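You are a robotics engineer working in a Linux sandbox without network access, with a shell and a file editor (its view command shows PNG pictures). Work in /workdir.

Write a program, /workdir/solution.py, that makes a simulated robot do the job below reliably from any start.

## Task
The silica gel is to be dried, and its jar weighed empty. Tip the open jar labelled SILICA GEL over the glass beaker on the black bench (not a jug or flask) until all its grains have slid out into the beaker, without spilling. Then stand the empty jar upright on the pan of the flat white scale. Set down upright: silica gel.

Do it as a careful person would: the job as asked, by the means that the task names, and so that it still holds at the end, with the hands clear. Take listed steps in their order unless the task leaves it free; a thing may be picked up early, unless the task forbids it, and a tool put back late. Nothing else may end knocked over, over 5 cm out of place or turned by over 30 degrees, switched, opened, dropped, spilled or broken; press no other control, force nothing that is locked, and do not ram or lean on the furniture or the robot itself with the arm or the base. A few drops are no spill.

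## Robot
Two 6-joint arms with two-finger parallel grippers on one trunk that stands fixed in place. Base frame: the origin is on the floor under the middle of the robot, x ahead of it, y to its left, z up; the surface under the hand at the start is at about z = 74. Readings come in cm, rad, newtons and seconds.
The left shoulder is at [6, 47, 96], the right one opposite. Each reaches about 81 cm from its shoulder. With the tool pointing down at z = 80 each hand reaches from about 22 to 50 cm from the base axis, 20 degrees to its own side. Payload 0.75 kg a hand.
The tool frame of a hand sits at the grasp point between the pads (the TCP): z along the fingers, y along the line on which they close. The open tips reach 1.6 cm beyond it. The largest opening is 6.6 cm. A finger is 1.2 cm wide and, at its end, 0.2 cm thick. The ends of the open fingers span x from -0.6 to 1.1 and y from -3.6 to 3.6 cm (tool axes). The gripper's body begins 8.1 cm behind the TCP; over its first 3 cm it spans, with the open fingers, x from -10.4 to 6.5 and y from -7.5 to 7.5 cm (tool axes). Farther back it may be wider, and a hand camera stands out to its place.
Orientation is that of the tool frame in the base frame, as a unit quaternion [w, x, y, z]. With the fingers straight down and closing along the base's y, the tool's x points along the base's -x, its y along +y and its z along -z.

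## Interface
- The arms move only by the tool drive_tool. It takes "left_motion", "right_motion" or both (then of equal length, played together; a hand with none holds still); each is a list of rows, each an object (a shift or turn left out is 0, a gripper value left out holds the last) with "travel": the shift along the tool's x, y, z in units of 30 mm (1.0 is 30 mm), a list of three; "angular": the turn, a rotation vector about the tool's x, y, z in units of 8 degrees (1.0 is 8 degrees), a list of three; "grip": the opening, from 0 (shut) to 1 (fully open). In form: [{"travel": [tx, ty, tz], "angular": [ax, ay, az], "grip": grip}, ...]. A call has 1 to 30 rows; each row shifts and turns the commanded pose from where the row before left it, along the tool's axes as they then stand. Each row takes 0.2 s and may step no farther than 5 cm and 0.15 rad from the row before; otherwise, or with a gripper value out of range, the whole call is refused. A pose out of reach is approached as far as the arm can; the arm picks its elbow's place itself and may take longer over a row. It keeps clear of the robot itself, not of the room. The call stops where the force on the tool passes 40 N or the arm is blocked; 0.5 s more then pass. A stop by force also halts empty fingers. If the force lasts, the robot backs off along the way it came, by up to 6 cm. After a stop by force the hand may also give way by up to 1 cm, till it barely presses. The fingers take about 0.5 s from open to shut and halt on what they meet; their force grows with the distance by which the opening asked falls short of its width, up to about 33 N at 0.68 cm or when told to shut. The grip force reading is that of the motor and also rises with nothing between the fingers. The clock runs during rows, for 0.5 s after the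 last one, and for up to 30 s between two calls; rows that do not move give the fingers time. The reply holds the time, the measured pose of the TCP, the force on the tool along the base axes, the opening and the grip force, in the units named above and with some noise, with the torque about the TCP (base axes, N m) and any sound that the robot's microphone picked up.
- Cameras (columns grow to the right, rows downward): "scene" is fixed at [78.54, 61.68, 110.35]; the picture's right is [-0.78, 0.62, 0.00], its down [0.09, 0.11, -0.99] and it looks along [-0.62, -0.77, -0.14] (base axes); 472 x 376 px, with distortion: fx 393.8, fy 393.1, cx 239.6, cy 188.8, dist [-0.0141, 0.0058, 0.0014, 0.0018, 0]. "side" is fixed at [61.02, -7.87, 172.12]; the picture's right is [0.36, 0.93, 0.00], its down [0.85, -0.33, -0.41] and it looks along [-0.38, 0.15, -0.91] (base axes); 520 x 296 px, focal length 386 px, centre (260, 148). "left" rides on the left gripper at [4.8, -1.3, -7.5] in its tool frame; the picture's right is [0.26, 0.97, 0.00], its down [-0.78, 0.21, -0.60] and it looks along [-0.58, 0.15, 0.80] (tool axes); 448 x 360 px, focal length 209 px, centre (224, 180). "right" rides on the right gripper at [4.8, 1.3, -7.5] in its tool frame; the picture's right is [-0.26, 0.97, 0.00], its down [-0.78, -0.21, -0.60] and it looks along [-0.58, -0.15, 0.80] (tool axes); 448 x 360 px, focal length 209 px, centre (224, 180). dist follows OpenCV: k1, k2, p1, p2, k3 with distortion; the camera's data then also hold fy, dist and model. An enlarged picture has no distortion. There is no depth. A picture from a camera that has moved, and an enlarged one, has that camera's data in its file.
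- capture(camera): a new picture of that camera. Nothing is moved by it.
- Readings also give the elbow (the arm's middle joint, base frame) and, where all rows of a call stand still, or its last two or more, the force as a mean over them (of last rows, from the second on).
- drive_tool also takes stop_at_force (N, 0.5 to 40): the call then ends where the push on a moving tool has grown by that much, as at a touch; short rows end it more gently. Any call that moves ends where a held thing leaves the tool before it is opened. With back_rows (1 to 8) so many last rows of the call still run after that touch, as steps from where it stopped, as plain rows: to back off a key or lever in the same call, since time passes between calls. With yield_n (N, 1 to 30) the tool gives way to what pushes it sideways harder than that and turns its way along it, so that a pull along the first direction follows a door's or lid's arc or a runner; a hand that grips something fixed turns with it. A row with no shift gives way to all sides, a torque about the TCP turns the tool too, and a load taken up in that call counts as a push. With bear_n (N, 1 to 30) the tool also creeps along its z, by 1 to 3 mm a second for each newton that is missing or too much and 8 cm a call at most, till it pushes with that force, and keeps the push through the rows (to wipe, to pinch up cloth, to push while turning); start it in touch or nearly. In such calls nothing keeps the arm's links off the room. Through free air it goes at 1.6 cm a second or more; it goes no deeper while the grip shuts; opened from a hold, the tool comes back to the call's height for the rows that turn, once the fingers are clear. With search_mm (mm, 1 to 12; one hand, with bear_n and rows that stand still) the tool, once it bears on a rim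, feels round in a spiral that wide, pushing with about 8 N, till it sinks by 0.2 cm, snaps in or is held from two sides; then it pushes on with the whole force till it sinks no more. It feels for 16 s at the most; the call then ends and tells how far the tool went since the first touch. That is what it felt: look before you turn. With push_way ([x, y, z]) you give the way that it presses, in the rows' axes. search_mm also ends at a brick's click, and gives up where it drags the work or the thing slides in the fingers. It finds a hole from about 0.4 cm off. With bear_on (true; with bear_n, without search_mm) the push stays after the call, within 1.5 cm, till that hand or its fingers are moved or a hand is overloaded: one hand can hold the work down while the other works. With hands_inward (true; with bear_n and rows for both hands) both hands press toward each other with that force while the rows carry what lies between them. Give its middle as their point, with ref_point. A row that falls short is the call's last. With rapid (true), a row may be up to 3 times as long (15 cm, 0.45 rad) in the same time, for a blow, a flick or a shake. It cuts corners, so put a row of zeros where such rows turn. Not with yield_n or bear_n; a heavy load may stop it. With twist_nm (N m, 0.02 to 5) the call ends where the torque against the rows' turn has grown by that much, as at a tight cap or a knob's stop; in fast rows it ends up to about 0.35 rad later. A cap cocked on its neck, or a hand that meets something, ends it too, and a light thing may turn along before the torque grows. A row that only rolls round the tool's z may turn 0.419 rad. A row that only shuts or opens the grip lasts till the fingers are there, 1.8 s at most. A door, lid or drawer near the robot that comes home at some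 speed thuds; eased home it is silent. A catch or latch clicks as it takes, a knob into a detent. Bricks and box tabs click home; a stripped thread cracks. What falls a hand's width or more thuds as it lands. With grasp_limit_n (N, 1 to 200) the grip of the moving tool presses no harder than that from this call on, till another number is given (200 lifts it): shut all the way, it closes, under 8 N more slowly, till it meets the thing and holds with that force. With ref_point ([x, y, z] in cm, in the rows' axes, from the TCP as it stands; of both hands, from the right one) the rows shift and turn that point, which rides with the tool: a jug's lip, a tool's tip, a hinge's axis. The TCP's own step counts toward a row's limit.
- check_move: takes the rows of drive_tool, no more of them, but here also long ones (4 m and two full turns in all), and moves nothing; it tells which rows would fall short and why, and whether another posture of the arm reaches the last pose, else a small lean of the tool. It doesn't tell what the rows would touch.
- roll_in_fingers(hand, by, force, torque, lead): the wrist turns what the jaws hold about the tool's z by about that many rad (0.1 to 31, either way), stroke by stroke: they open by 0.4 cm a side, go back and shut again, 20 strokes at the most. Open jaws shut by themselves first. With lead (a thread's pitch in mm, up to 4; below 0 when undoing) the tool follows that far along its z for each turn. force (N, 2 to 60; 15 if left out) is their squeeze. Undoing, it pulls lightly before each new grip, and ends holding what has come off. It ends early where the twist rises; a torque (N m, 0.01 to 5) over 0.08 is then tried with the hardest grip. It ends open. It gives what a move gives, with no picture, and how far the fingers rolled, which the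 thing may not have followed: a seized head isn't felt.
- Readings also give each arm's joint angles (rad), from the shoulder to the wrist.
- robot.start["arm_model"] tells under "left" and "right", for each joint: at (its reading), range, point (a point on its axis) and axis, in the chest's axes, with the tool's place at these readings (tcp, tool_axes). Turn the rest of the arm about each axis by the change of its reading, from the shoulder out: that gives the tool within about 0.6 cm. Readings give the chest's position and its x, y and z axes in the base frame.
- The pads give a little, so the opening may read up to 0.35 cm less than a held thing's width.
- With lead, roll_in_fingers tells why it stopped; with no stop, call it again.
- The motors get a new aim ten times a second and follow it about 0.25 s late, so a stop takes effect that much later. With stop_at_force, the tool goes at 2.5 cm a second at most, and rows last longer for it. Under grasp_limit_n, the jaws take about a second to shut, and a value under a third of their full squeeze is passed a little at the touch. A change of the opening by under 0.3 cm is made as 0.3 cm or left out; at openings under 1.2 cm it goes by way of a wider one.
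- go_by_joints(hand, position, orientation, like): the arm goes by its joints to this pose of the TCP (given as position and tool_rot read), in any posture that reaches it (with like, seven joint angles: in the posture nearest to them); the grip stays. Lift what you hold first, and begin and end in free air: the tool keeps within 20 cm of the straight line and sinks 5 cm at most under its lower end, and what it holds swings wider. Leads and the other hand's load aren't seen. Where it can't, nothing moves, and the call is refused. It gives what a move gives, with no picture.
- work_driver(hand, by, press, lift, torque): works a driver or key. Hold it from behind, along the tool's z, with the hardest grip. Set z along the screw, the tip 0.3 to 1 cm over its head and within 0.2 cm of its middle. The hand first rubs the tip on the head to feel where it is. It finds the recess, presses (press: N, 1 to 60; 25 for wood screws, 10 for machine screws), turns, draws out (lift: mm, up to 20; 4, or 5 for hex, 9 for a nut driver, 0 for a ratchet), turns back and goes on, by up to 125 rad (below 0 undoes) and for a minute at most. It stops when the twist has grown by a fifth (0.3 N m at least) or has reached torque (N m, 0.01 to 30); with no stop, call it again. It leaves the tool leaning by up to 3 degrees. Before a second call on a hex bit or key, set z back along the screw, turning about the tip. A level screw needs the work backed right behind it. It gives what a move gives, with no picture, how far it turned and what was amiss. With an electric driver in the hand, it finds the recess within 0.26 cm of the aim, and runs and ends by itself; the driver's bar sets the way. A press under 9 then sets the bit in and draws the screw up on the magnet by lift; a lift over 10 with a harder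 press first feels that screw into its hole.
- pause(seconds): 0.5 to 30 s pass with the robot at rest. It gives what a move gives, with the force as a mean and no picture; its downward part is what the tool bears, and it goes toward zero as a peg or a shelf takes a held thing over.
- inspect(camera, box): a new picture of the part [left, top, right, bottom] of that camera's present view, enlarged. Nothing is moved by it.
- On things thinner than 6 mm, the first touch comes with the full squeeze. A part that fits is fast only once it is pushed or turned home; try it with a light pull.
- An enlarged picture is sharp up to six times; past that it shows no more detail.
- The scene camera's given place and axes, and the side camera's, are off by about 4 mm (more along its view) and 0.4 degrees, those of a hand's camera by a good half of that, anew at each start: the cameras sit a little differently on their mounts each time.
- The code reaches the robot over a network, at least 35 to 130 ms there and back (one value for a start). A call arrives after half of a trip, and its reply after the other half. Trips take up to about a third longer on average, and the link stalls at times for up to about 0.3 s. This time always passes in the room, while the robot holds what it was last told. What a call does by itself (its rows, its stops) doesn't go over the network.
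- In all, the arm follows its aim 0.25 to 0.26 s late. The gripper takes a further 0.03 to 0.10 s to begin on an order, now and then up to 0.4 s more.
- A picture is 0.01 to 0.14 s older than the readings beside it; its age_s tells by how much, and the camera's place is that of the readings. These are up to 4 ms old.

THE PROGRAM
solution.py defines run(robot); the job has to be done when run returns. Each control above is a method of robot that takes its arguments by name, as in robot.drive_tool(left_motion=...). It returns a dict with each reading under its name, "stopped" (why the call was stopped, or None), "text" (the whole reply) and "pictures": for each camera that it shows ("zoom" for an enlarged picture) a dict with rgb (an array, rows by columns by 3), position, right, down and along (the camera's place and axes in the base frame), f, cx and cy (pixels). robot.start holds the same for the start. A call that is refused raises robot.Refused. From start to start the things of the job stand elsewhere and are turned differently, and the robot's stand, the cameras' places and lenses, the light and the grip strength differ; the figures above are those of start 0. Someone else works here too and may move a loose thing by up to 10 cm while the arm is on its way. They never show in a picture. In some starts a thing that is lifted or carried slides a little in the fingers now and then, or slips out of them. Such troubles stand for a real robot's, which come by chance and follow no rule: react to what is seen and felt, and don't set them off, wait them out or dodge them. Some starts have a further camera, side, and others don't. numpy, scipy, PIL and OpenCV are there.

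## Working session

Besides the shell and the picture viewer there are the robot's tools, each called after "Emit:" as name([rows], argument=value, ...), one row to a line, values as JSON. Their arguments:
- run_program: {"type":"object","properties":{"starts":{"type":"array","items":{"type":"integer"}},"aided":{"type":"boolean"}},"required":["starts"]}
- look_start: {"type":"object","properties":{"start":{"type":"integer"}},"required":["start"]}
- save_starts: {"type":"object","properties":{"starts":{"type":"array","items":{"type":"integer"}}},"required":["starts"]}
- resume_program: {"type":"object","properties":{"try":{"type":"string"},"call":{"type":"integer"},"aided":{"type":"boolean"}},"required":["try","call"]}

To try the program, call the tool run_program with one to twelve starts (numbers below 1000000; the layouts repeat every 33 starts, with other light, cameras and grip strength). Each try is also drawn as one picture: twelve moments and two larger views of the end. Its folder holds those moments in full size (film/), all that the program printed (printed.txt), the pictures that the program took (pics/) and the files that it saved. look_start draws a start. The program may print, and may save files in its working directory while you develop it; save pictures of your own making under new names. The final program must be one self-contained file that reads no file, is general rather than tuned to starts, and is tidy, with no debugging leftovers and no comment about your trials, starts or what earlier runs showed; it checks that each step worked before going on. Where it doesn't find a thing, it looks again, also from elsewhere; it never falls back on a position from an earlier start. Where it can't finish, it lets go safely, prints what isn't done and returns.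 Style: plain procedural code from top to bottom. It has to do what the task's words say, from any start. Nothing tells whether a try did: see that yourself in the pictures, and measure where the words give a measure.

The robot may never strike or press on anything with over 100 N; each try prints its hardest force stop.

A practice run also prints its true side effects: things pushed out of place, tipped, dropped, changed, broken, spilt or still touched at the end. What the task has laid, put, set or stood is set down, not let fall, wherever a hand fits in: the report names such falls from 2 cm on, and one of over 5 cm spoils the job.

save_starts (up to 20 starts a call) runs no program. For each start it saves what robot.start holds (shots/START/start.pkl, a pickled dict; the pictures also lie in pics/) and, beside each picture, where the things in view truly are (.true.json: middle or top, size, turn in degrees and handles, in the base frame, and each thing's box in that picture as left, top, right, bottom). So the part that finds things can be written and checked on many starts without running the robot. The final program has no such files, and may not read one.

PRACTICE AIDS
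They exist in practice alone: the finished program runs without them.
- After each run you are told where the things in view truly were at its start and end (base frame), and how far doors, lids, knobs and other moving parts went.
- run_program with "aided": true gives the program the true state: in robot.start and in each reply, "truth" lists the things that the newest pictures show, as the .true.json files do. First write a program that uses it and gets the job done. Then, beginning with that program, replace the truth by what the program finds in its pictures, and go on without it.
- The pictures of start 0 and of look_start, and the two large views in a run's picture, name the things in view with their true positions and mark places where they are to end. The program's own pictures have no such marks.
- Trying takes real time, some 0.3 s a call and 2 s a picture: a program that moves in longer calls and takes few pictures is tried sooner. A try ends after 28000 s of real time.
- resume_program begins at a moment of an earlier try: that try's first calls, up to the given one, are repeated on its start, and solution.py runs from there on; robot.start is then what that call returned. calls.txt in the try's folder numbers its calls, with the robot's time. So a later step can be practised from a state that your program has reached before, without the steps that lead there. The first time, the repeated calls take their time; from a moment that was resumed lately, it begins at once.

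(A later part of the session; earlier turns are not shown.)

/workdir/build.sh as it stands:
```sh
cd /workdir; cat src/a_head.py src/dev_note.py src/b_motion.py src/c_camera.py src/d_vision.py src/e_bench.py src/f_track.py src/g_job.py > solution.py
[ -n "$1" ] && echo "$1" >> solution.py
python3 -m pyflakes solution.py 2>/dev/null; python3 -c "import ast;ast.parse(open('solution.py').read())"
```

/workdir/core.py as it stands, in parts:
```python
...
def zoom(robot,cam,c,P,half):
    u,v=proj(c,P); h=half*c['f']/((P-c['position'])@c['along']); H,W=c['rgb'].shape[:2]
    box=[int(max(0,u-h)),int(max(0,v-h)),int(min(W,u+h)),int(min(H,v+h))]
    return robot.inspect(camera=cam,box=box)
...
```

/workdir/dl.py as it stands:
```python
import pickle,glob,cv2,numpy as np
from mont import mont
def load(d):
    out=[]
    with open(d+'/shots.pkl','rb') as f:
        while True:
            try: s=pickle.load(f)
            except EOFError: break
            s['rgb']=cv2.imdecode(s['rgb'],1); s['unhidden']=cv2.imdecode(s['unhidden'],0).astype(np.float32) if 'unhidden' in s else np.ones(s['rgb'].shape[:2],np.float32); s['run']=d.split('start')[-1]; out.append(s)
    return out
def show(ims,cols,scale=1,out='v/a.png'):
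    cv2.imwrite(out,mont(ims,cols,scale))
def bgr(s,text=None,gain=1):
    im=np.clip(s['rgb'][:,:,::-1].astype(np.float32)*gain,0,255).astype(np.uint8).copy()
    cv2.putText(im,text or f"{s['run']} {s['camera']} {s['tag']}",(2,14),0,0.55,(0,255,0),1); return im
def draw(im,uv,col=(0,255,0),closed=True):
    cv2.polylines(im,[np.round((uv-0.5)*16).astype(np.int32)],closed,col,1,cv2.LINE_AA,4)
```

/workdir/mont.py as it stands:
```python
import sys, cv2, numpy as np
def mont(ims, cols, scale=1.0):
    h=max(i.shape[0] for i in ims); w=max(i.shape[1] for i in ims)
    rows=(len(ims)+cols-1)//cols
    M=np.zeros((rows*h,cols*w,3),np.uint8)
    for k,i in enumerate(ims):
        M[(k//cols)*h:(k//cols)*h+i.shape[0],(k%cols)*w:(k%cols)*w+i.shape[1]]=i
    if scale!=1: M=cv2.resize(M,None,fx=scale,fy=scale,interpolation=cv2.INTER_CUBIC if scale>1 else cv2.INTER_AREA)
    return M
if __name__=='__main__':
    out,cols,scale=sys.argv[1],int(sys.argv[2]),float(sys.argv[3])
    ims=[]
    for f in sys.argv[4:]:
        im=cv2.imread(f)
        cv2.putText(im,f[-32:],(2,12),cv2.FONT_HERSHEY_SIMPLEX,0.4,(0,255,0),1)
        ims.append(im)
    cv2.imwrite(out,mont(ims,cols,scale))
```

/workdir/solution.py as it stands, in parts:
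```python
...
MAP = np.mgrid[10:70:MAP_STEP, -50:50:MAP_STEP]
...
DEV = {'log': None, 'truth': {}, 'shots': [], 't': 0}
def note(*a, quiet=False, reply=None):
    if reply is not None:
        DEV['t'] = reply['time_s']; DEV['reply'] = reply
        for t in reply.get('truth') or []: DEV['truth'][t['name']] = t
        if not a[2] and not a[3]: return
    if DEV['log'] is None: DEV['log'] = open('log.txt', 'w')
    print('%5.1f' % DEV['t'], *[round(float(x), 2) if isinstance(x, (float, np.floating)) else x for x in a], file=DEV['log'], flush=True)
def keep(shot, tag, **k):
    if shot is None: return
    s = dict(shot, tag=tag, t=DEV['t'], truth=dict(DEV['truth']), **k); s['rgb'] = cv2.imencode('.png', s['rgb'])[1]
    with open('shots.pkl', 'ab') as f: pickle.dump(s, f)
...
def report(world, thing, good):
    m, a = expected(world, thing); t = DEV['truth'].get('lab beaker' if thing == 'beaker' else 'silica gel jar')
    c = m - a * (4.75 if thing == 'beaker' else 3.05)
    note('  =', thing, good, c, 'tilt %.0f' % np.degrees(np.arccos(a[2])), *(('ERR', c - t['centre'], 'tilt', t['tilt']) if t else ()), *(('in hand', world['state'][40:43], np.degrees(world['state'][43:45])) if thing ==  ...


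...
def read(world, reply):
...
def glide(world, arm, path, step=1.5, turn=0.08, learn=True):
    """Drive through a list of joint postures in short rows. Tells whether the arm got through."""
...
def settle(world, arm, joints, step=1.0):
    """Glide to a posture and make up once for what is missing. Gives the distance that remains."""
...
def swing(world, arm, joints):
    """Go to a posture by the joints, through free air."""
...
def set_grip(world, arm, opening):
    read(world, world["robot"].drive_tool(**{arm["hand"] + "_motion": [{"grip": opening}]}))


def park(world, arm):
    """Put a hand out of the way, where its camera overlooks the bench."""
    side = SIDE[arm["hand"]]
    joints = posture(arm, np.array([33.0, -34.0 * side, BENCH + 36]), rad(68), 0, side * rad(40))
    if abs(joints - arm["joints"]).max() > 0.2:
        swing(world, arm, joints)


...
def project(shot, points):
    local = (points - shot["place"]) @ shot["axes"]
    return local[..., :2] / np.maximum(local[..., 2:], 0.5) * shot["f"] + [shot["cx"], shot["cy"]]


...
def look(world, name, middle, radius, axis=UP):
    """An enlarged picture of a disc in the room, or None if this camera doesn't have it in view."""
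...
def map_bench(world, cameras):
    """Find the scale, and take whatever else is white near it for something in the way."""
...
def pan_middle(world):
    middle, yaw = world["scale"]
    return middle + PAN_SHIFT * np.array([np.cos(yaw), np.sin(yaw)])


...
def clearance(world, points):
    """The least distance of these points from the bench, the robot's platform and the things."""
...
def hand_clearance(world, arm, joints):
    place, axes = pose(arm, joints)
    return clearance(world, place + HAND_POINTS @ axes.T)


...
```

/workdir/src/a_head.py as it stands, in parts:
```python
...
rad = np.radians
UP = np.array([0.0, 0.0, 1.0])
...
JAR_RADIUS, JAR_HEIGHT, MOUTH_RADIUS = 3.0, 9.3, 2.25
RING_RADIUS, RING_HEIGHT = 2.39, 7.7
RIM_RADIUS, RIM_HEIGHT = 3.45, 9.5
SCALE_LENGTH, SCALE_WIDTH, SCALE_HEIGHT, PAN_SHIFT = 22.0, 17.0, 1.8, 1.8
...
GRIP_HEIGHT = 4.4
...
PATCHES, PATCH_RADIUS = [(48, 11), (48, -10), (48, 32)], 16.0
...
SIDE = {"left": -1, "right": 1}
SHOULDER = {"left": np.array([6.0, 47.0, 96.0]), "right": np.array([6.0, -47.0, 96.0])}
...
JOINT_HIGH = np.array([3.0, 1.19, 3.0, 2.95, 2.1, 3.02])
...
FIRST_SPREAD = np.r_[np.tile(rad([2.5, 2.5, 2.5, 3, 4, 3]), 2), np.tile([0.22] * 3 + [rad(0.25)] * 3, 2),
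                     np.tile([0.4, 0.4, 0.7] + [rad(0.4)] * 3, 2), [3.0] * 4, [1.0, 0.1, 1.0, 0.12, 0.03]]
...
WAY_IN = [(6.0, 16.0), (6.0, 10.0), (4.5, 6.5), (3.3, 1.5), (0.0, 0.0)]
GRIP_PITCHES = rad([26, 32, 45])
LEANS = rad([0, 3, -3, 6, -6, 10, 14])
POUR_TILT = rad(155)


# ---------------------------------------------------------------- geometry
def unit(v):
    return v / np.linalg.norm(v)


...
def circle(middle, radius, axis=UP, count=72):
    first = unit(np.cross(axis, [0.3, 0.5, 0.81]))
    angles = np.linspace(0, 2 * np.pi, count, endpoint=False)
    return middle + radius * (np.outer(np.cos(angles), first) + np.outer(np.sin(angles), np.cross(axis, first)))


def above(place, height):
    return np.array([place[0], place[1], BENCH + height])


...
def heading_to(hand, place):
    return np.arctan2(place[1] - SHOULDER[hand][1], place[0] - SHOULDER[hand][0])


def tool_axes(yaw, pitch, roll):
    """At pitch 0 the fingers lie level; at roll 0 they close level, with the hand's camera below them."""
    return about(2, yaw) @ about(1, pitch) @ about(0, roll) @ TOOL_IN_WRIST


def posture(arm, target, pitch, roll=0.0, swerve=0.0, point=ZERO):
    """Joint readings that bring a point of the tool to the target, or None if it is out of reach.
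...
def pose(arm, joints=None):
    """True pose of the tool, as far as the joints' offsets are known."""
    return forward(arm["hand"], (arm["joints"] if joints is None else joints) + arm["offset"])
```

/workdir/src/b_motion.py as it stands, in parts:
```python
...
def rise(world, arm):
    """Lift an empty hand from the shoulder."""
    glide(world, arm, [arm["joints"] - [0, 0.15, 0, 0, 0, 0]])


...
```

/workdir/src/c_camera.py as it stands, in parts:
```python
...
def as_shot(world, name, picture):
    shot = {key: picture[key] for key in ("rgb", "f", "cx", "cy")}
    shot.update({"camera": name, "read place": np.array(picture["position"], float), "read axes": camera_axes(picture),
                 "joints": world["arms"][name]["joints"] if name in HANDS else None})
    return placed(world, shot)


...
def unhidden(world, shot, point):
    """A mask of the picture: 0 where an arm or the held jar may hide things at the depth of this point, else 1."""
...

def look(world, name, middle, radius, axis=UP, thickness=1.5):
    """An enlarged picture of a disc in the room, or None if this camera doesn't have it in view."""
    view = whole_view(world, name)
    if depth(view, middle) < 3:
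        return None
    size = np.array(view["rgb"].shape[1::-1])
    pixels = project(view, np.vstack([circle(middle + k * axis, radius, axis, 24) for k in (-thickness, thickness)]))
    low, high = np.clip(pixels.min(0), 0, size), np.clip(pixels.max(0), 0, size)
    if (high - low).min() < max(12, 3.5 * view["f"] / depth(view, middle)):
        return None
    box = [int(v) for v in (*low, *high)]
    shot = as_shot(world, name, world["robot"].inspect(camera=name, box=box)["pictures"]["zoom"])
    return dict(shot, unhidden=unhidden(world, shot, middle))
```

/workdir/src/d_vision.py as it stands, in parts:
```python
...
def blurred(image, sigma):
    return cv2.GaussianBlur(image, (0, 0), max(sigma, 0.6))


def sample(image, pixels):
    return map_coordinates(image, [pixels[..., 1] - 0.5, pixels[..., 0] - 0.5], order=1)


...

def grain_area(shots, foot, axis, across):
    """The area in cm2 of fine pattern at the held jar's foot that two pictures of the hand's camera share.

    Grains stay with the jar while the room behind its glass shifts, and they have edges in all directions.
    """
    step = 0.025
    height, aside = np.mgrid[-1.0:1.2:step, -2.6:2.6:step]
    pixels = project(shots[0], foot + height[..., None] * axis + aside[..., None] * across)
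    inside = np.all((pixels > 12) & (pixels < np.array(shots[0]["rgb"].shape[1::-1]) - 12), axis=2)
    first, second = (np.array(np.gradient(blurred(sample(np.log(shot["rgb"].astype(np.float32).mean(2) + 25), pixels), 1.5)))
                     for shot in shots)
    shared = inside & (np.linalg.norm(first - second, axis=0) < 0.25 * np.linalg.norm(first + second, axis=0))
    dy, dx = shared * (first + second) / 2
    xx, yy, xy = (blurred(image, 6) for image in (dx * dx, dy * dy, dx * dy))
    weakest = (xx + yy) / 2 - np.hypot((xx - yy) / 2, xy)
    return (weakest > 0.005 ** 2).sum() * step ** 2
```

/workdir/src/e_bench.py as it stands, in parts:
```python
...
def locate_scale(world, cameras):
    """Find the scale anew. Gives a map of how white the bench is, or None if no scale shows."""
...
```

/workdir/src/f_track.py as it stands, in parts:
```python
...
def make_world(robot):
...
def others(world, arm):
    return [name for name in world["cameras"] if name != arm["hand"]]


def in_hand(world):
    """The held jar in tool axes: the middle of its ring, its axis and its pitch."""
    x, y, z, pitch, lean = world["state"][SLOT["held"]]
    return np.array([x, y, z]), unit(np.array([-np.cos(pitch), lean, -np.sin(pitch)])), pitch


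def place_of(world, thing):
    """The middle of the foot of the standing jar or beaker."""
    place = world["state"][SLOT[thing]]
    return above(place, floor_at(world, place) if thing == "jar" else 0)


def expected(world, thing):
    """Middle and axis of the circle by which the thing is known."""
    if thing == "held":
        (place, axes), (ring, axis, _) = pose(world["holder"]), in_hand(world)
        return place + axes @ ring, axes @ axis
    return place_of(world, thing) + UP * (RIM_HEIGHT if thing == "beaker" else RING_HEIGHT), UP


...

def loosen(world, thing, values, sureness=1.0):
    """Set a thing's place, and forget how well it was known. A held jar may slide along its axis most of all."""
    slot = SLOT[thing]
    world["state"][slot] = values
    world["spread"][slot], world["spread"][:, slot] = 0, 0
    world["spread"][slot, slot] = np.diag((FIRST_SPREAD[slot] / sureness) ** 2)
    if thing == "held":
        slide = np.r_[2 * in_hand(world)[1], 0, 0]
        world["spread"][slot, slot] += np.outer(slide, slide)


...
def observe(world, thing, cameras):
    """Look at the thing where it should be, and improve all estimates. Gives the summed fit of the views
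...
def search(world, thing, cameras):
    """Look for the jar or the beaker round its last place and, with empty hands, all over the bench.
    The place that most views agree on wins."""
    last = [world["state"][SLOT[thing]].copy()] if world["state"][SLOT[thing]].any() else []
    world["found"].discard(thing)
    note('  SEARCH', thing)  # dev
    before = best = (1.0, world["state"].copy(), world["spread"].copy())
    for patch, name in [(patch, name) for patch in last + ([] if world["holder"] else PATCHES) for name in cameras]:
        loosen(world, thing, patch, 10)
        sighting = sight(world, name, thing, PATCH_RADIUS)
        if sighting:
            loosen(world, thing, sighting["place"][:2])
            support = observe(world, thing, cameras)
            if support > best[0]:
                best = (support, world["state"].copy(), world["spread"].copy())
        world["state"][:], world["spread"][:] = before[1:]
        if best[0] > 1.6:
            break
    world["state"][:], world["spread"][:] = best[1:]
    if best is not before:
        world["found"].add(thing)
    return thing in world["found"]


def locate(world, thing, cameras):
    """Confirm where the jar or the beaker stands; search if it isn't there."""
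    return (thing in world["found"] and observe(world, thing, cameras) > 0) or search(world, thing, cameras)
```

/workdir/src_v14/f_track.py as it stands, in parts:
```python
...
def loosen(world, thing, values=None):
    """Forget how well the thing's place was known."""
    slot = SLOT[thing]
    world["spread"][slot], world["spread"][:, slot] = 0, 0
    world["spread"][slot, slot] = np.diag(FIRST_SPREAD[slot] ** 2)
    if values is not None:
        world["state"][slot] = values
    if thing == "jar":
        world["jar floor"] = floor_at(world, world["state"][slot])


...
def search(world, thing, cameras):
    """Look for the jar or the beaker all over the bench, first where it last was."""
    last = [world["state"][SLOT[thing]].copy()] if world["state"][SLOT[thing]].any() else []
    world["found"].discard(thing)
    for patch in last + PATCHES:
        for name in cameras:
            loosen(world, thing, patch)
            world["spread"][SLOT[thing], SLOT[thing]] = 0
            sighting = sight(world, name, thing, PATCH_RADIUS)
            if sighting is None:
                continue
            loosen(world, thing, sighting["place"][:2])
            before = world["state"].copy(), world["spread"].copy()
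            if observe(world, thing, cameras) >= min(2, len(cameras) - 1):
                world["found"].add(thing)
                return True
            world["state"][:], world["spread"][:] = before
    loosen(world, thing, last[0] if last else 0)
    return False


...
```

```bash
cd /workdir && python3 - <<'EOF'
p='src/f_track.py'; s=open(p).read()
s=s.replace("def loosen(world, thing, values, sureness=1.0):","def loosen(world, thing, values):").replace("np.diag((FIRST_SPREAD[slot] / sureness) ** 2)","np.diag(FIRST_SPREAD[slot] ** 2)").replace("loosen(world, thing, patch, 10)","loosen(world, thing, patch)")
open(p,'w').write(s)
EOF
cat > src/g_job.py <<'EOF'


# ---------------------------------------------------------------- planning

def foot_at_grip(pitch):
    """Where the jar's foot is in tool axes after a grip at this pitch."""
    return GRIP_HEIGHT * np.array([np.cos(pitch), 0, np.sin(pitch)])


def foot_in_hand(world):
    ring, axis, _ = in_hand(world)
    return ring - RING_HEIGHT * axis


def on_the_way(arm, way, back, up):
    """The posture with the jar's foot, real or to be, that far behind and above the way's end."""
    yaw = heading_to(arm["hand"], way["place"]) + way["swerve"]
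    target = way["place"] + up * UP - back * np.array([np.cos(yaw), np.sin(yaw), 0])
    return posture(arm, target, way["pitch"] + way["lean"], 0, way["swerve"], way["foot"])


def best_way(world, arm, place, pitch, foot, leans=(0.0,)):
    """The way to a jar standing at this place that keeps the hand clearest of everything, or None."""
    best = None
    for lean in leans:
        for swerve in (0, -15, 15, -25, 25, -35, -45, -55, -65, -80):
            way = {"place": place, "pitch": pitch, "foot": foot, "lean": lean, "swerve": SIDE[arm["hand"]] * rad(swerve)}
            path = [on_the_way(arm, way, *point) for point in WAY_IN]
            if any(joints is None for joints in path):
                continue
            room = min(hand_clearance(world, arm, joints) for joints in path)
            way["merit"] = min(room, 1.7) - 0.003 * abs(swerve) - 6 * abs(lean)
            if room > 0.5 and (best is None or way["merit"] > best["merit"]):
                best = way
    return best


def way_to_pan(world, arm, pitch, foot):
    """The way to a place on the pan, as near to its middle as the arm allows, or None."""
    middle = above(pan_middle(world), SCALE_HEIGHT)
    for short in (0.0, 1.2, 2.4):
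        place = middle + short * unit((SHOULDER[arm["hand"]] - middle) * [1, 1, 0])
        way = best_way(world, arm, place, pitch, foot, LEANS)
        if way and way["merit"] > 0.2 * (2.4 - short):
            return way
    return None


def full_roll(arm):
    return min(rad(167), JOINT_HIGH[5] - 0.02 + arm["offset"][5])


def pour_posture(world, arm, ring, axis, part, lift=0.0):
    """The posture at this part (0 to 1) of the turn from upright to fully tipped, or None, and the jar's tilt in it.

    The lowest point of the mouth stays just short of the beaker's middle, as low as the hand allows.
    """
    pitch = np.arctan2(-axis[2], -axis[0])
    last = np.clip(np.pi - POUR_TILT - pitch - rad(2), rad(-8), rad(10))
    pitch, roll = pitch + (last - pitch) * part ** 2, SIDE[arm["hand"]] * full_roll(arm) * part
    beaker = place_of(world, "beaker")
    axes = tool_axes(heading_to(arm["hand"], beaker), pitch, roll)
    upright = axes @ axis
    ahead = unit(upright * [1, 1, 0] + 0.05 * SIDE[arm["hand"]] * axes[:, 1] * [1, 1, 0] * (part < 0.3))
    tilt = np.arccos(upright[2])
    lip = ring + (JAR_HEIGHT - RING_HEIGHT) * axis + MOUTH_RADIUS * (ahead * upright[2] - UP * np.sin(tilt)) @ axes
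    height = RIM_HEIGHT + np.interp(tilt, rad([0, 50, 90, 105, 118]), [13, 10, 4.2, 3.2, 2.0]) + lift
    for more in (0, 0.5, 1.0, 1.5, 2.0, 2.5):
        joints = posture(arm, beaker + (height + more) * UP - 1.2 * ahead, pitch, roll, 0, lip)
        if joints is None or hand_clearance(world, arm, joints) > 0.7:
            return joints, tilt
    return None, tilt


def pour_ease(world, arm, ring, axis):
    """0 if this arm can't pour with this grip, else up to 1, and less where its elbow is nearly straight."""
    steps = [pour_posture(world, arm, ring, axis, part) for part in (0, 0.3, 0.6, 0.8, 1)]
    if any(joints is None for joints, _ in steps) or steps[-1][1] < POUR_TILT - rad(8):
        return 0.0
    return np.interp(min(joints[2] for joints, _ in steps), [0.45, 1.0], [0.3, 1.0])


def ease_after_grip(world, arm, pitch):
    foot = foot_at_grip(pitch)
    return pour_ease(world, arm, foot - RING_HEIGHT * unit(foot), -unit(foot))


def choose_grip(world, place):
    """The hand and the way to take the jar at this place, best such that it can do all that is left, or None."""
    best = None
    for arm in world["arms"].values():
        for pitch in GRIP_PITCHES:
            way = best_way(world, arm, place, pitch, foot_at_grip(pitch))
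            if way is None:
                continue
            places = way_to_pan(world, arm, pitch, way["foot"]) is not None
            ease = float(places) if world["empty"] else ease_after_grip(world, arm, pitch)
            way.update(arm=arm, useful=ease > 0)
            way["merit"] += 1.2 * way["useful"] + 2.2 * ease + 0.6 * places + 0.3 * arm["practised"] - 1.5 * pitch
            if best is None or way["merit"] > best["merit"]:
                best = way
    return best


def way_to_bench(world, arm):
    """The way to a near, free place on the bench, best one where the jar can be gripped better, or None."""
    here = pose(arm)[0]
    places = [above((x, y), 0) for x in range(36, 53, 4) for y in range(-10, 31, 4)]
    for useful in (True, False):
        for place in sorted(places, key=lambda p: np.linalg.norm(p - here)):
            if clearance(world, circle(place + 1.7 * UP, JAR_RADIUS + 1.5, count=16)) < 1.5:
                continue
            way = best_way(world, arm, place, in_hand(world)[2], foot_in_hand(world), LEANS)
            grip = way and choose_grip(world, place)
            if grip and (grip["useful"] or not useful):
                return way
    return None


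# ---------------------------------------------------------------- the steps of the job

def view_from(world, arm, place, height, back, pitch, roll):
    """Take a hand to where its camera looks down on a place."""
    toward = unit((above(place, 0) - SHOULDER[arm["hand"]]) * [1, 1, 0])
    for more in (0, 5, 10, 15):
        joints = posture(arm, above(place, height) - (back + more) * toward, pitch, roll)
        if joints is not None:
            return swing(world, arm, joints)
    return False


def survey(world):
    """Find jar, beaker and scale, from further places if one of them doesn't show."""
    cameras = world["cameras"]
    for turn in range(1 + len(PATCHES)):
        for arm in world["arms"].values():
            park(world, arm)
        if turn:
            arm = world["arms"]["right" if PATCHES[turn - 1][1] < 0 else "left"]
            view_from(world, arm, PATCHES[turn - 1], 36, 16, rad(22), SIDE[arm["hand"]] * rad(160))
        if locate(world, "jar", cameras) and locate(world, "beaker", cameras) and map_bench(world, cameras):
            return True
    return False


def follow(world, arm, way, points):
    """Glide through those of these points of a way that are in reach."""
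    path = [on_the_way(arm, way, *point) for point in points]
    return glide(world, arm, [joints for joints in path if joints is not None], 1.2)


def still_held(world, arm):
    """Whether the jar is in the fingers. If it isn't, the hand gets clear of it."""
    if world["holder"] and arm["gap"] < 3.5:
        print("The jar has slipped out of the fingers.")
        loosen(world, "jar", expected(world, "held")[0][:2])
        world["holder"] = None
        rise(world, arm)
        set_grip(world, arm, 1)
    return world["holder"] is not None


def held_well(world, arm):
    """Measure how the jar sits in the hand. Tells whether the fingers are on its straight part, near its widest."""
    if not still_held(world, arm) or not observe(world, "held", world["cameras"]):
        return False
    ring, axis, _ = in_hand(world)
    return arm["gap"] > 5.2 and 1.9 < ring @ axis < 6.0 and np.linalg.norm(ring - (ring @ axis) * axis) < 2.0


def reach_in(world, arm, way):
    """Bring the open fingers round the jar. Backs out if it or the beaker has moved, or the hand meets something."""
    planned = {thing: place_of(world, thing) for thing in ("jar", "beaker")}
    if not swing(world, arm, on_the_way(arm, way, *WAY_IN[0])):
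        return False
    for k in range(1, len(WAY_IN)):
        joints = on_the_way(arm, way, *WAY_IN[k])
        fine = joints is not None and settle(world, arm, joints, 1.5 if k < 3 else 0.8) < 0.8
        note('way in', WAY_IN[k], fine, joints is not None and pose(arm)[0] - pose(arm, joints)[0], arm['joints'], DEV['reply'][arm['hand'] + '_force'])  # dev
        if fine and k < 3:
            fine = (observe(world, "jar", world["cameras"]) > 0 and locate(world, "beaker", others(world, arm))
                    and all(np.linalg.norm(place_of(world, thing) - place) < 1.5 for thing, place in planned.items()))
        if not fine:
            follow(world, arm, way, WAY_IN[k - 1::-1])
            return False
        way["place"] = place_of(world, "jar")
    return True


def pick(world):
    """Grip the jar from the side and lift it. A jar that then sits badly is put back."""
    way, cameras = choose_grip(world, place_of(world, "jar")), world["cameras"]
    arm = way["arm"]
    for other in world["arms"].values():
        if other is not arm:
            park(world, other)
    # Close views from two postures show how the joints are off, before the hand goes near anything.
    if not arm["practised"]:
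        view_from(world, arm, place_of(world, "beaker"), 25, 7, rad(22), SIDE[arm["hand"]] * rad(160))
        observe(world, "jar", cameras)
        observe(world, "beaker", cameras)
        arm["practised"] = True
    view_from(world, arm, place_of(world, "jar"), 21, 11, rad(55), 0)
    if not (locate(world, "jar", cameras) and locate(world, "beaker", cameras)):
        return
    way = choose_grip(world, place_of(world, "jar"))
    if way: note('grip', way['arm']['hand'], np.degrees([way['pitch'], way['swerve']]), way['merit'], way['useful'], 'offsets', np.degrees(arm['offset']))  # dev
    if way is None or way["arm"] is not arm or not reach_in(world, arm, way):
        return
    set_grip(world, arm, 0)
    note('gap', arm['gap'], DEV['truth'].get('silica gel jar'))  # dev
    if not 5.2 < arm["gap"] < 6.25:
        set_grip(world, arm, 1)
        follow(world, arm, way, WAY_IN[-2::-1])
        return
    place, axes = pose(arm)
    ring, axis = (expected(world, "jar")[0] - place) @ axes, UP @ axes
    world["holder"], world["way back"] = arm, way
    world["found"].discard("jar")
    loosen(world, "held", [ring[0], 0, ring[2], np.arctan2(-axis[2], -axis[0]), 0])
    follow(world, arm, way, [(0, 3), (0, 9), WAY_IN[0]])
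    if not held_well(world, arm) and world["holder"]:
        print("The jar sits badly in the fingers and is put back.")
        set_down(world, arm, best_way(world, arm, way["place"], in_hand(world)[2], foot_in_hand(world), LEANS) or way)


def tip_to(world, arm, tilt, turn, lift=0.0):
    """Turn the jar about its lip to this tilt, or as near to it as the wrist goes. Tells whether it got there."""
    ring, axis, _ = in_hand(world)
    parts = np.linspace(0, 1, 21)
    first = np.clip((arm["joints"][5] + arm["offset"][5]) / full_roll(arm), 0, 1)
    last = np.interp(tilt, np.maximum.accumulate([pour_posture(world, arm, ring, axis, part)[1] for part in parts]), parts)
    path = [pour_posture(world, arm, ring, axis, part, lift)[0] for part in np.linspace(first, last, 4 + int(10 * abs(last - first)))]
    reachable = [joints for joints in path if joints is not None]
    if last > first and len(reachable) < len(path):
        return False
    through = glide(world, arm, reachable, 1.2, turn)
    if reachable: note('tip', np.degrees(tilt), last, through, pose(arm)[0] - pose(arm, reachable[-1])[0], arm['joints'], 'room', min(hand_clearance(world, arm, q) for q in reachable)); report(world, 'held', '-')  # dev
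    return still_held(world, arm) and through


def hover(world, arm):
    """Hold the jar upright, high over the beaker. Gives that posture, or None."""
    for _ in range(3):
        planned = place_of(world, "beaker")
        joints = pour_posture(world, arm, *in_hand(world)[:2], 0, 2.5)[0]
        if joints is None or not pour_ease(world, arm, *in_hand(world)[:2]):
            return None
        swing(world, arm, joints)
        if not (held_well(world, arm) and locate(world, "beaker", world["cameras"])):
            return None
        if np.linalg.norm(place_of(world, "beaker") - planned) < 1.5:
            return joints
    return None


def pour(world, arm, wary):
    """Tip the jar over the beaker. Tells whether it was held steeply enough for all grains to slide out."""
    # No grain leaves a jar that is about level, so the aim is checked there.
    for tilt, turn in ((92, 0.1), (110, 0.035)):
        if not (tip_to(world, arm, rad(tilt), turn) and held_well(world, arm)):
            return False
        if not observe(world, "beaker", world["cameras"]) and wary:
            return False
    if not tip_to(world, arm, rad(130), 0.035):
        return False
    observe(world, "held", world["cameras"])
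    keep(look(world, 'scene', expected(world, 'beaker')[0] + UP, 9), 'pour')  # dev
    if not tip_to(world, arm, np.pi, 0.035):
        return False
    steepest = np.arccos(expected(world, "held")[1][2])
    for tilt in (steepest - rad(6), np.pi) * 2:
        if not tip_to(world, arm, tilt, 0.1):
            return False
    read(world, world["robot"].pause(seconds=1.5))
    keep(look(world, 'scene', expected(world, 'beaker')[0] + UP, 9), 'pour')  # dev
    return steepest > rad(145)


def grains_show(world, arm):
    """Whether the hand's camera sees grains at the foot of the upright jar."""
    shots = []
    for turn in (0.0, 0.12):
        glide(world, arm, [arm["joints"] - [turn, 0, 0, 0, 0, 0]])
        ring, axis = expected(world, "held")
        foot = ring - RING_HEIGHT * axis
        shots.append((look(world, arm["hand"], foot + 0.7 * axis, 4.0, axis), foot, axis, pose(arm)[1][:, 1]))
        keep(shots[-1][0], 'empty' if world['pours'] else 'full', middle=ring, axis=axis, aside=shots[-1][3])  # dev
    if all(shot for shot, *_ in shots): note('grain area', grain_area([shot for shot, *_ in shots], *shots[0][1:]))  # dev
    return all(shot for shot, *_ in shots) and grain_area([shot for shot, *_ in shots], *shots[0][1:]) > 0.5


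def empty_jar(world, arm):
    """Pour until no grains show in the jar, as long as grip and reach allow. The jar ends upright."""
    for attempt in range(4):
        before = place_of(world, "beaker")
        upright = hover(world, arm)
        if upright is None:
            return
        if not world['pours']: grains_show(world, arm); hover(world, arm)  # dev
        # A beaker that didn't show past the hand, and then turns out not to have moved, is merely hidden.
        tipped = pour(world, arm, attempt == 0 or np.linalg.norm(place_of(world, "beaker") - before) > 1.5)
        world["pours"] += tipped
        for _ in range(3):
            if not still_held(world, arm) or tip_to(world, arm, 0.0, 0.12, 2.5) and glide(world, arm, [upright], 1.2, 0.12):
                break
        if not still_held(world, arm):
            return
        observe(world, "held", world["cameras"])
        world["empty"] = tipped and not grains_show(world, arm)
        if world["empty"] or world["pours"] >= MOST_POURS:
            return


def set_down(world, arm, way):
    """Lower the jar till it stands, open the fingers and leave. Where that can't be done, it is lifted again."""
    for step, up in enumerate(np.arange(6.0, -3.1, -0.75)):
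        way = dict(way, pitch=in_hand(world)[2], foot=foot_in_hand(world))
        joints, last = on_the_way(arm, way, 0, up), on_the_way(arm, way, 0, 0)
        if joints is None or last is None or hand_clearance(world, arm, last) < 0.2:
            break
        through = glide(world, arm, [joints], 0.5 if step else 1.2, learn=up > 4)
        if not still_held(world, arm):
            return
        # The soft arm stays behind its command once the jar bears on something.
        short = (pose(arm)[0] - pose(arm, joints)[0])[2]
        note('down', up, pose(arm)[0] - pose(arm, joints)[0], DEV['reply'][arm['hand'] + '_force'], DEV['truth'].get('silica gel jar', {}).get('foot_top_z'), DEV['truth'].get('silica gel jar', {}).get('tilt'))  # dev
        if step in (0, 5) or (short > 0.7 and up > 0):
            observe(world, "held", world["cameras"])
        place, axes = pose(arm)
        foot = place + axes @ foot_in_hand(world)
        if (short > 0.7 and foot[2] < way["place"][2] + 0.9) or short > 1.8 or not through:
            way = dict(way, place=place + axes @ way["foot"])
            follow(world, arm, way, [(0, -0.1)])
            set_grip(world, arm, 1)
            note('open', pose(arm)[0] - place, DEV['truth'].get('silica gel jar'))  # dev
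            world["holder"] = None
            loosen(world, "jar", foot[:2])
            world["found"].add("jar")
            follow(world, arm, way, WAY_IN[-2::-1])
            note('left', DEV['truth'].get('silica gel jar'))  # dev
            return
    follow(world, arm, way, [(0, 9), WAY_IN[0]])


def put_away(world, arm):
    """Stand the emptied jar on the pan; where it isn't empty or this grip won't do, stand it on the bench."""
    for _ in range(3):
        way = world["empty"] and way_to_pan(world, arm, in_hand(world)[2], foot_in_hand(world)) or way_to_bench(world, arm)
        note('goal', way)  # dev
        if way is None:
            return
        pan, beaker = pan_middle(world), place_of(world, "beaker")
        swing(world, arm, on_the_way(arm, way, *WAY_IN[0]))
        if not still_held(world, arm):
            return
        scale = world["scale"]
        locate_scale(world, others(world, arm))
        locate(world, "beaker", others(world, arm))
        if np.linalg.norm(pan_middle(world) - pan) < 2.0 and np.linalg.norm(place_of(world, "beaker") - beaker) < 1.5:
            world["scale"] = scale
            set_down(world, arm, way)
            return


def on_pan(world):
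    return np.linalg.norm(place_of(world, "jar")[:2] - pan_middle(world)) < 3.6


def do_job(world):
    """Work in rounds, each of which starts from what is seen. Gives what stood in the way, or None when done."""
    for _ in range(MOST_ROUNDS):
        if world["holder"] is None:
            if not survey(world):
                return "jar, beaker and scale were not all found"
            if world["empty"] and on_pan(world):
                return None
            if choose_grip(world, place_of(world, "jar")) is None:
                return "no hand gets at the jar"
            if not world["empty"] and not any(ease_after_grip(world, arm, GRIP_PITCHES[0]) for arm in world["arms"].values()):
                return "no hand can pour over the beaker"
            pick(world)
        arm = world["holder"]
        if world["holder"] and not world["empty"]:
            empty_jar(world, arm)
        if not world["empty"] and world["pours"] >= MOST_POURS:
            print("Something still shows in the jar, though it was fully tipped %d times." % world["pours"])
            world["empty"] = True
        if world["holder"]:
            put_away(world, arm)
    return "the jar was handled too often"


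def run(robot):
    world = make_world(robot)
    try:
        obstacle = do_job(world)
    except robot.Refused as why:
        obstacle = "a call was refused (%s)" % why
    arm = world["holder"]
    if arm and swing(world, arm, on_the_way(arm, world["way back"], *WAY_IN[0])):
        set_down(world, arm, world["way back"])
    note('offsets', np.degrees(world['state'][:12]))  # dev
    if 'scale' in world: keep(look(world, 'scene', expected(world, 'beaker')[0] - 4 * UP, 9), 'end'); keep(look(world, world['cameras'][0], expected(world, 'beaker')[0] - 4 * UP, 12), 'end'); keep(look(world, 'right', place_of(world, 'jar') + 2 * UP, 7), 'end'); keep(look(world, world['cameras'][0], above(world['scale'][0], 2), 12), 'end')  # dev
    if obstacle is None:
        print("Done: the gel is poured and the jar stands on the scale.")
    else:
        print("Not done: %s, as %s." % ("the jar isn't on the scale" if world["empty"] else "the jar isn't emptied or on the scale", obstacle))
EOF
python3 - <<'EOF'
p='/workdir/src/a_head.py'; s=open(p).read()
s=s.replace("POUR_TILT = rad(155)\n","POUR_TILT = rad(155)\nMOST_ROUNDS, MOST_POURS = 16, 3\n")
open(p,'w').write(s)
EOF
sh build.sh; cat > t.py <<'EOF'
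from dl import *
import importlib.util,sys,itertools
sp=importlib.util.spec_from_file_location('sol','solution.py'); M=importlib.util.module_from_spec(sp); sp.loader.exec_module(M)
for d in sorted(glob.glob(sys.argv[1])):
    S=load(d); out=[]
    for tag in ('full','empty'):
        A=[s for s in S if s['tag']==tag]
        for a,b in zip(A[::2],A[1::2]):
            ax=a['axis']; aside=a.get('aside', M.unit(np.cross(ax,a['middle']-a['place'])))
            out.append('%s %.2f%s'%(tag,M.grain_area([a,b],a['middle']-7.7*ax,ax,aside), '' if (a['f'],a['cx'],a['cy'])==(b['f'],b['cx'],b['cy']) else '*'))
    print(d[-8:],*out)
EOF
python3 t.py 'runs/014*'
```

```text
4_start1 full 0.11* empty 0.20*
_start10 full 8.24* empty 1.04*
_start11 full 7.68* empty 0.00*
_start14 full 9.49* empty 0.26*
_start16 full 7.00* empty 0.00
4_start2 full 8.75* empty 0.00*
_start23 full 0.40* full 4.40* empty 2.97* empty 0.00*
_start27 full 6.73* empty 0.00
_start28 full 10.20 empty 0.00*
_start31 full 0.47 full 4.51 empty 0.00*
4_start7
4_start8 full 5.89* empty 0.06*
```

```bash
cd /workdir && python3 - <<'EOF'
def sub(path, old, new, count=1):
    s = open(path).read()
    assert old in s, (path, old)
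    open(path, 'w').write(s.replace(old, new, count))
sub('src/c_camera.py','''    box = [int(v) for v in (*low, *high)]
    shot = as_shot(world, name, world["robot"].inspect(camera=name, box=box)["pictures"]["zoom"])
    return dict(shot, unhidden=unhidden(world, shot, middle))
''','''    return zoom(world, name, [int(v) for v in (*low, *high)], middle)
''')
sub('src/c_camera.py','''def look(''','''def zoom(world, name, box, middle):
    shot = as_shot(world, name, world["robot"].inspect(camera=name, box=box)["pictures"]["zoom"])
    return dict(shot, box=box, unhidden=unhidden(world, shot, middle))


def look(''')
s=open('src/g_job.py').read()
a=s.index('def grains_show'); b=s.index('def empty_jar')
s=s[:a]+'''def grains_show(world, arm):
    """Whether the hand's camera sees grains at the foot of the upright jar."""
    (ring, axis), aside = expected(world, "held"), pose(arm)[1][:, 1]
    foot = ring - RING_HEIGHT * axis
    first = look(world, arm["hand"], foot + 0.7 * axis, 4.0, axis)
    if first is None:
        return False
    glide(world, arm, [arm["joints"] - [0.12, 0, 0, 0, 0, 0]])
    second = zoom(world, arm["hand"], first["box"], foot)
    for shot in (first, second): keep(shot, 'empty' if world['pours'] else 'full', middle=ring, axis=axis, aside=aside)  # dev
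    note('grain area', grain_area([first, second], foot, axis, aside))  # dev
    return grain_area([first, second], foot, axis, aside) > 0.5


'''+s[b:]
open('src/g_job.py','w').write(s)
EOF
sh build.sh; cat > t.py <<'EOF'
from dl import *
import importlib.util,sys,itertools
sp=importlib.util.spec_from_file_location('sol','solution.py'); M=importlib.util.module_from_spec(sp); sp.loader.exec_module(M)
for d in sorted(glob.glob(sys.argv[1])):
    S=load(d); out=[]
    for tag in ('full','empty'):
        A=[s for s in S if s['tag']==tag]
        for a,b in zip(A[::2],A[1::2]):
            k=a['f']/b['f']; T=np.array([[k,0,a['cx']-k*b['cx']+0.5*k-0.5],[0,k,a['cy']-k*b['cy']+0.5*k-0.5]])
            b=dict(b,rgb=cv2.warpAffine(b['rgb'],T,a['rgb'].shape[1::-1],flags=cv2.INTER_CUBIC,borderMode=cv2.BORDER_REPLICATE))
            ax=a['axis']; aside=a.get('aside', M.unit(np.cross(ax,a['middle']-a['place'])))
            out.append('%s %.2f'%(tag,M.grain_area([a,b],a['middle']-7.7*ax,ax,aside)))
    print(d[-8:],*out)
EOF
python3 t.py 'runs/014*'
cat > evplan.py <<'EOF'
import importlib.util,sys,pickle,json,glob,numpy as np,time
sp=importlib.util.spec_from_file_location('sol','solution.py'); M=importlib.util.module_from_spec(sp); sp.loader.exec_module(M)
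class R: pass
def world_of(i):
    r=R(); r.start=pickle.load(open(f'shots/{i}/start.pkl','rb')); w=M.make_world(r)
    th={}
    for f in glob.glob(f'shots/{i}/pics/*.true.json'):
        for t in json.load(open(f))['things']: th[t['name']]=t
    w['state'][36:38]=th['silica gel jar']['centre'][:2]; w['state'][38:40]=th['lab beaker']['centre'][:2]
    w['scale']=np.array(th['bench scale']['centre'][:2]),0.0
    tr=[t for n,t in th.items() if 'tray' in n]
    w['room']=np.full(M.MAP[0].shape,50.)
    for t in tr:
        c=t['centre']; y=np.radians(t['yaw']); dx=M.MAP[0]-c[0]; dy=M.MAP[1]-c[1]
        a=abs(dx*np.cos(y)+dy*np.sin(y))-t['size'][0]/2; b=abs(-dx*np.sin(y)+dy*np.cos(y))-t['size'][1]/2
        w['room']=np.minimum(w['room'],np.hypot(np.maximum(a,0),np.maximum(b,0)))
    return w,th
if __name__=='__main__':
  for i in range(33):
    w,th=world_of(i); t0=time.time()
    way=M.choose_grip(w,M.place_of(w,'jar'))
    print(i,'jar',w['state'][36:38],'beaker',w['state'][38:40],'scale',w['scale'][0],th['bench scale'].get('yaw'),way['arm']['hand'],np.degrees([way['pitch'],way['swerve']]),round(way['merit'],2),'ease L/R',[round(M.ease_after_grip(w,a,np.radians(26)),2) for a in w['arms'].values()],'pan L/R',[M.way_to_pan(w,a,np.radians(26),M.foot_at_grip(np.radians(26))) is not None for a in w['arms'].values()],round(time.time()-t0,1))
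EOF
python3 evplan.py; rm -f log.txt
```

```text
4_start1 full 0.00 empty 0.31
_start10 full 8.71 empty 1.28
_start11 full 6.01 empty 0.00
_start14 full 9.41 empty 0.29
_start16 full 7.70 empty 0.00
4_start2 full 9.48 empty 0.00
_start23 full 0.32 full 4.90 empty 3.05 empty 0.00
_start27 full 8.25 empty 0.00
_start28 full 10.20 empty 0.00
_start31 full 0.47 full 4.51 empty 0.00
4_start7
4_start8 full 9.79 empty 0.11
0 jar [48.4  5. ] beaker [44.8 18.5] scale [ 30.5 -17. ] -90.0 left [26. 45.] 4.88 ease L/R [np.float64(1.0), 0.0] pan L/R [True, True] 0.6
1 jar [43.   4.1] beaker [45.7 13.7] scale [ 30.5 -17. ] -90.0 right [26.  0.] 4.96 ease L/R [np.float64(1.0), np.float64(0.98)] pan L/R [True, True] 0.6
2 jar [45.1 -1.2] beaker [44.6 10.1] scale [ 30.5 -17. ] -90.0 right [ 26. -35.] 4.91 ease L/R [np.float64(1.0), np.float64(1.0)] pan L/R [True, True] 0.6
3 jar [53.6 -0.5] beaker [50.6 24.2] scale [ 35.5 -17. ] -90.0 left [26. -0.] 5.02 ease L/R [np.float64(1.0), 0.0] pan L/R [True, True] 0.5
4 jar [48.9  3.1] beaker [43.9 17.9] scale [ 30.5 -17. ] -90.0 left [26. 35.] 4.91 ease L/R [np.float64(1.0), np.float64(0.63)] pan L/R [True, True] 0.6
5 jar [43.   6.4] beaker [44.7 17.9] scale [ 30.5 -17. ] -90.0 left [26. 45.] 4.88 ease L/R [np.float64(1.0), np.float64(0.56)] pan L/R [True, True] 0.6
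6 jar [50.9 11.2] beaker [49.3 29.8] scale [ 35.5 -12. ] -90.0 left [26. -0.] 5.02 ease L/R [np.float64(1.0), 0.0] pan L/R [True, True] 0.5
7 jar [52.2 -8.3] beaker [48.9 28.4] scale [ 35.5 -17. ] -90.0 left [ 26. -25.] 4.94 ease L/R [np.float64(1.0), 0.0] pan L/R [True, True] 0.5
8 jar [43.2 -8.2] beaker [45.7  2.5] scale [ 30.5 -22. ] -90.0 right [ 26. -45.] 4.88 ease L/R [np.float64(1.0), np.float64(1.0)] pan L/R [True, True] 0.5
9 jar [47.4 -1.5] beaker [44.2 19.7] scale [ 30.5 -17. ] -90.0 left [26. 15.] 4.97 ease L/R [np.float64(1.0), 0.0] pan L/R [True, True] 0.6
10 jar [53.6 -9.2] beaker [50.6  5.1] scale [ 35.5 -22. ] -90.0 right [ 26. -45.] 4.88 ease L/R [np.float64(1.0), np.float64(1.0)] pan L/R [True, True] 0.4
11 jar [51.2 -7.3] beaker [51.6 26.6] scale [ 35.5 -17. ] -90.0 left [26. -0.] 5.02 ease L/R [np.float64(1.0), 0.0] pan L/R [True, True] 0.5
12 jar [45.4  5.4] beaker [43.4 23. ] scale [ 30.5 -17. ] -90.0 left [26. 15.] 4.97 ease L/R [np.float64(1.0), 0.0] pan L/R [True, True] 0.6
13 jar [50.2  4.3] beaker [45.2 16.3] scale [ 30.5 -12. ] -90.0 left [26. 55.] 4.85 ease L/R [np.float64(1.0), np.float64(0.74)] pan L/R [True, True] 0.6
14 jar [ 48.2 -11.8] beaker [43.1 23.9] scale [ 30.5 -22. ] -90.0 left [26. -0.] 5.02 ease L/R [np.float64(1.0), 0.0] pan L/R [True, True] 0.5
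15 jar [48.  10.3] beaker [43.9 27.4] scale [ 30.5 -12. ] -90.0 left [26. 25.] 4.94 ease L/R [np.float64(1.0), 0.0] pan L/R [True, True] 0.6
16 jar [50.1  2.5] beaker [51.  13.1] scale [ 30.5 -12. ] -90.0 left [26. 55.] 4.85 ease L/R [np.float64(1.0), np.float64(0.64)] pan L/R [True, True] 0.6
17 jar [46.2  1.3] beaker [44.6 17.4] scale [ 30.5 -17. ] -90.0 left [26. 25.] 4.94 ease L/R [np.float64(1.0), np.float64(0.64)] pan L/R [True, True] 0.6
18 jar [44.1  3.2] beaker [46.5 24.7] scale [ 30.5 -12. ] -90.0 left [26. -0.] 5.02 ease L/R [np.float64(1.0), 0.0] pan L/R [True, True] 0.6
19 jar [50.8 12.5] beaker [44.  28.5] scale [ 30.5 -12. ] -90.0 left [26. 25.] 4.94 ease L/R [np.float64(1.0), 0.0] pan L/R [True, True] 0.4
20 jar [46.7 -7. ] beaker [44.5 23.7] scale [ 30.5 -17. ] -90.0 left [26. -0.] 5.02 ease L/R [np.float64(1.0), 0.0] pan L/R [True, True] 0.6
21 jar [48.7 -4.8] beaker [44.3 29.3] scale [ 30.5 -17. ] -90.0 left [26. -0.] 5.02 ease L/R [np.float64(1.0), 0.0] pan L/R [True, True] 0.6
22 jar [47.4  0.8] beaker [43.8 18.5] scale [ 30.5 -17. ] -90.0 left [26. 25.] 4.94 ease L/R [np.float64(1.0), np.float64(0.55)] pan L/R [True, True] 0.6
23 jar [46.7  6.6] beaker [44.7 17.5] scale [ 30.5 -17. ] -90.0 left [26. 65.] 4.82 ease L/R [np.float64(1.0), np.float64(0.62)] pan L/R [True, True] 0.6
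24 jar [49.8  4.2] beaker [43.1 17.4] scale [ 30.5 -17. ] -90.0 left [26. 55.] 4.85 ease L/R [np.float64(1.0), np.float64(0.76)] pan L/R [True, True] 0.6
25 jar [43.   5.3] beaker [43.1 16.8] scale [ 30.5 -17. ] -90.0 left [26. 55.] 4.85 ease L/R [np.float64(1.0), np.float64(0.83)] pan L/R [True, True] 0.6
26 jar [52.7  6.9] beaker [49.2 29.7] scale [ 35.5 -12. ] -90.0 left [26. -0.] 5.02 ease L/R [np.float64(1.0), 0.0] pan L/R [True, True] 0.6
27 jar [44.2 -2.6] beaker [45.   8.4] scale [ 30.5 -17. ] -90.0 right [ 26. -45.] 4.88 ease L/R [np.float64(1.0), np.float64(1.0)] pan L/R [True, True] 0.6
28 jar [49.2 -9.1] beaker [43.7  2.2] scale [ 30.5 -22. ] -90.0 right [ 32. -15.] 4.36 ease L/R [np.float64(1.0), np.float64(1.0)] pan L/R [True, True] 0.4
29 jar [48.9 10.3] beaker [52.6 32.9] scale [ 35.5 -12. ] -90.0 left [26. -0.] 5.02 ease L/R [np.float64(1.0), 0.0] pan L/R [True, True] 0.6
30 jar [44.7  0.4] beaker [45.3 19.8] scale [ 30.5 -17. ] -90.0 left [26. 15.] 4.97 ease L/R [np.float64(1.0), 0.0] pan L/R [True, True] 0.6
31 jar [44.2 -0.2] beaker [46.8  8.8] scale [ 30.5 -17. ] -90.0 right [32.  0.] 4.4 ease L/R [np.float64(1.0), np.float64(1.0)] pan L/R [True, True] 0.6
32 jar [43.6 11.3] beaker [44.3 33.9] scale [ 30.5 -12. ] -90.0 left [26. -0.] 5.02 ease L/R [np.float64(1.0), 0.0] pan L/R [True, True] 0.6
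```

```bash
cd /workdir && cat > t2.py <<'EOF'
from dl import *
import importlib.util,sys,itertools
sp=importlib.util.spec_from_file_location('sol','solution.py'); M=importlib.util.module_from_spec(sp); sp.loader.exec_module(M)
ims=[]
for d,tag in (('1','full'),('23','full'),('31','full'),('10','empty')):
    A=[s for s in load('runs/014_start'+d) if s['tag']==tag][:2]
    for a in A:
        ax=a['axis']; aside=M.unit(np.cross(ax,a['middle']-a['place'])); foot=a['middle']-7.7*ax
        im=bgr(a); draw(im,M.project(a,np.array([foot+h*ax+u*aside for h,u in ((-1,-2.6),(-1,2.6),(1.2,2.6),(1.2,-2.6))]))); ims.append(im)
show(ims,4,0.75)
EOF
python3 t2.py
```

```text
(no output)
```

View /workdir/v/a.png

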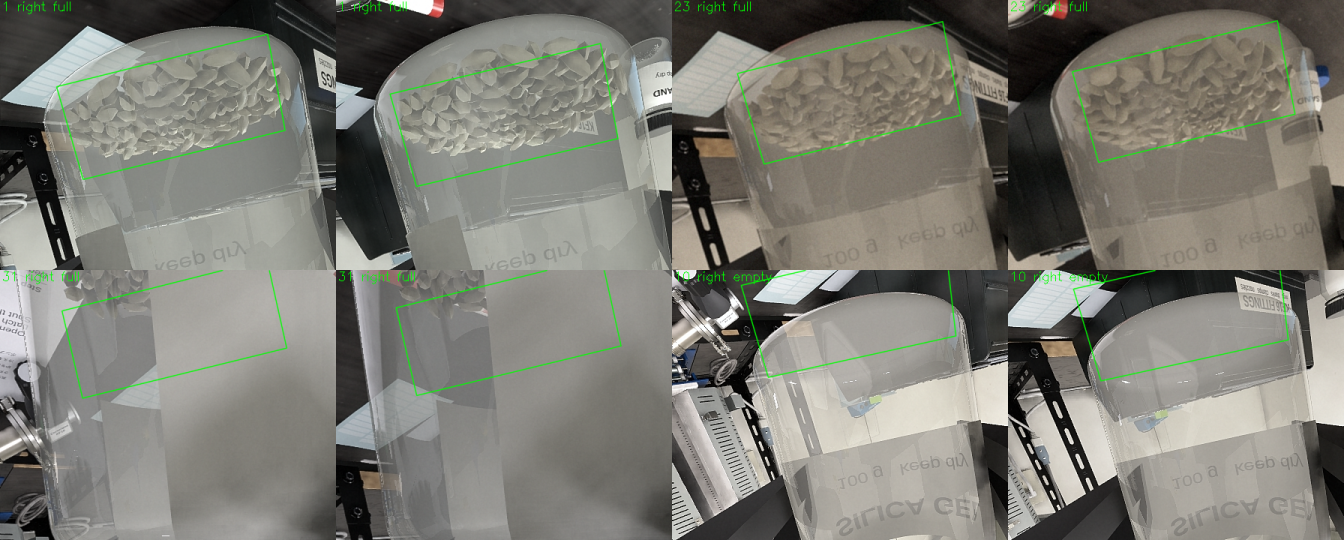

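```bash
cd /workdir && python3 - <<'EOF'
s=open('src/d_vision.py').read()
s=s[:s.index('def grain_area')]+'''def grain_area(shots, foot, axis, aside):
    """The area in cm2 of fine pattern at the held jar's foot that two pictures of the hand's camera share.

    Grains stay with the jar while the room behind its glass shifts, and they have edges in all directions.
    """
    step, margin = 0.025, 16
    height, width = np.mgrid[-1.2:1.6:step, -2.8:2.8:step]
    pixels = project(shots[0], foot + height[..., None] * axis + width[..., None] * aside)
    inside = np.all((pixels > 20) & (pixels < np.array(shots[0]["rgb"].shape[1::-1]) - 20), axis=2)
    first, second = (np.dstack(np.gradient(blurred(sample(np.log(shot["rgb"].astype(np.float32).mean(2) + 25), pixels), 1.5)))
                     * inside[..., None] for shot in shots)
    first = first[margin:-margin, margin:-margin]
    column, row = cv2.minMaxLoc(cv2.matchTemplate(second, first, cv2.TM_CCORR_NORMED))[3]
    second = second[row:row + first.shape[0], column:column + first.shape[1]]
    shared = np.linalg.norm(first - second, axis=2) < 0.25 * np.linalg.norm(first + second, axis=2)
    dy, dx = shared * np.moveaxis(first + second, 2, 0) / 2
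    xx, yy, xy = (blurred(image, 6) for image in (dx * dx, dy * dy, dx * dy))
    weakest = (xx + yy) / 2 - np.hypot((xx - yy) / 2, xy)
    return (weakest > 0.005 ** 2).sum() * step ** 2
'''
open('src/d_vision.py','w').write(s)
EOF
sh build.sh; python3 t.py 'runs/014*'
```

```text
4_start1 full 3.93 empty 0.20
_start10 full 8.02 empty 1.00
_start11 full 7.50 empty 0.01
_start14 full 8.05 empty 0.11
_start16 full 7.36 empty 0.00
4_start2 full 8.57 empty 0.00
_start23 full 1.78 full 4.23 empty 2.68 empty 0.04
_start27 full 7.21 empty 0.00
_start28 full 8.68 empty 0.00
_start31 full 0.17 full 4.28 empty 0.00
4_start7
4_start8 full 9.04 empty 0.00
```

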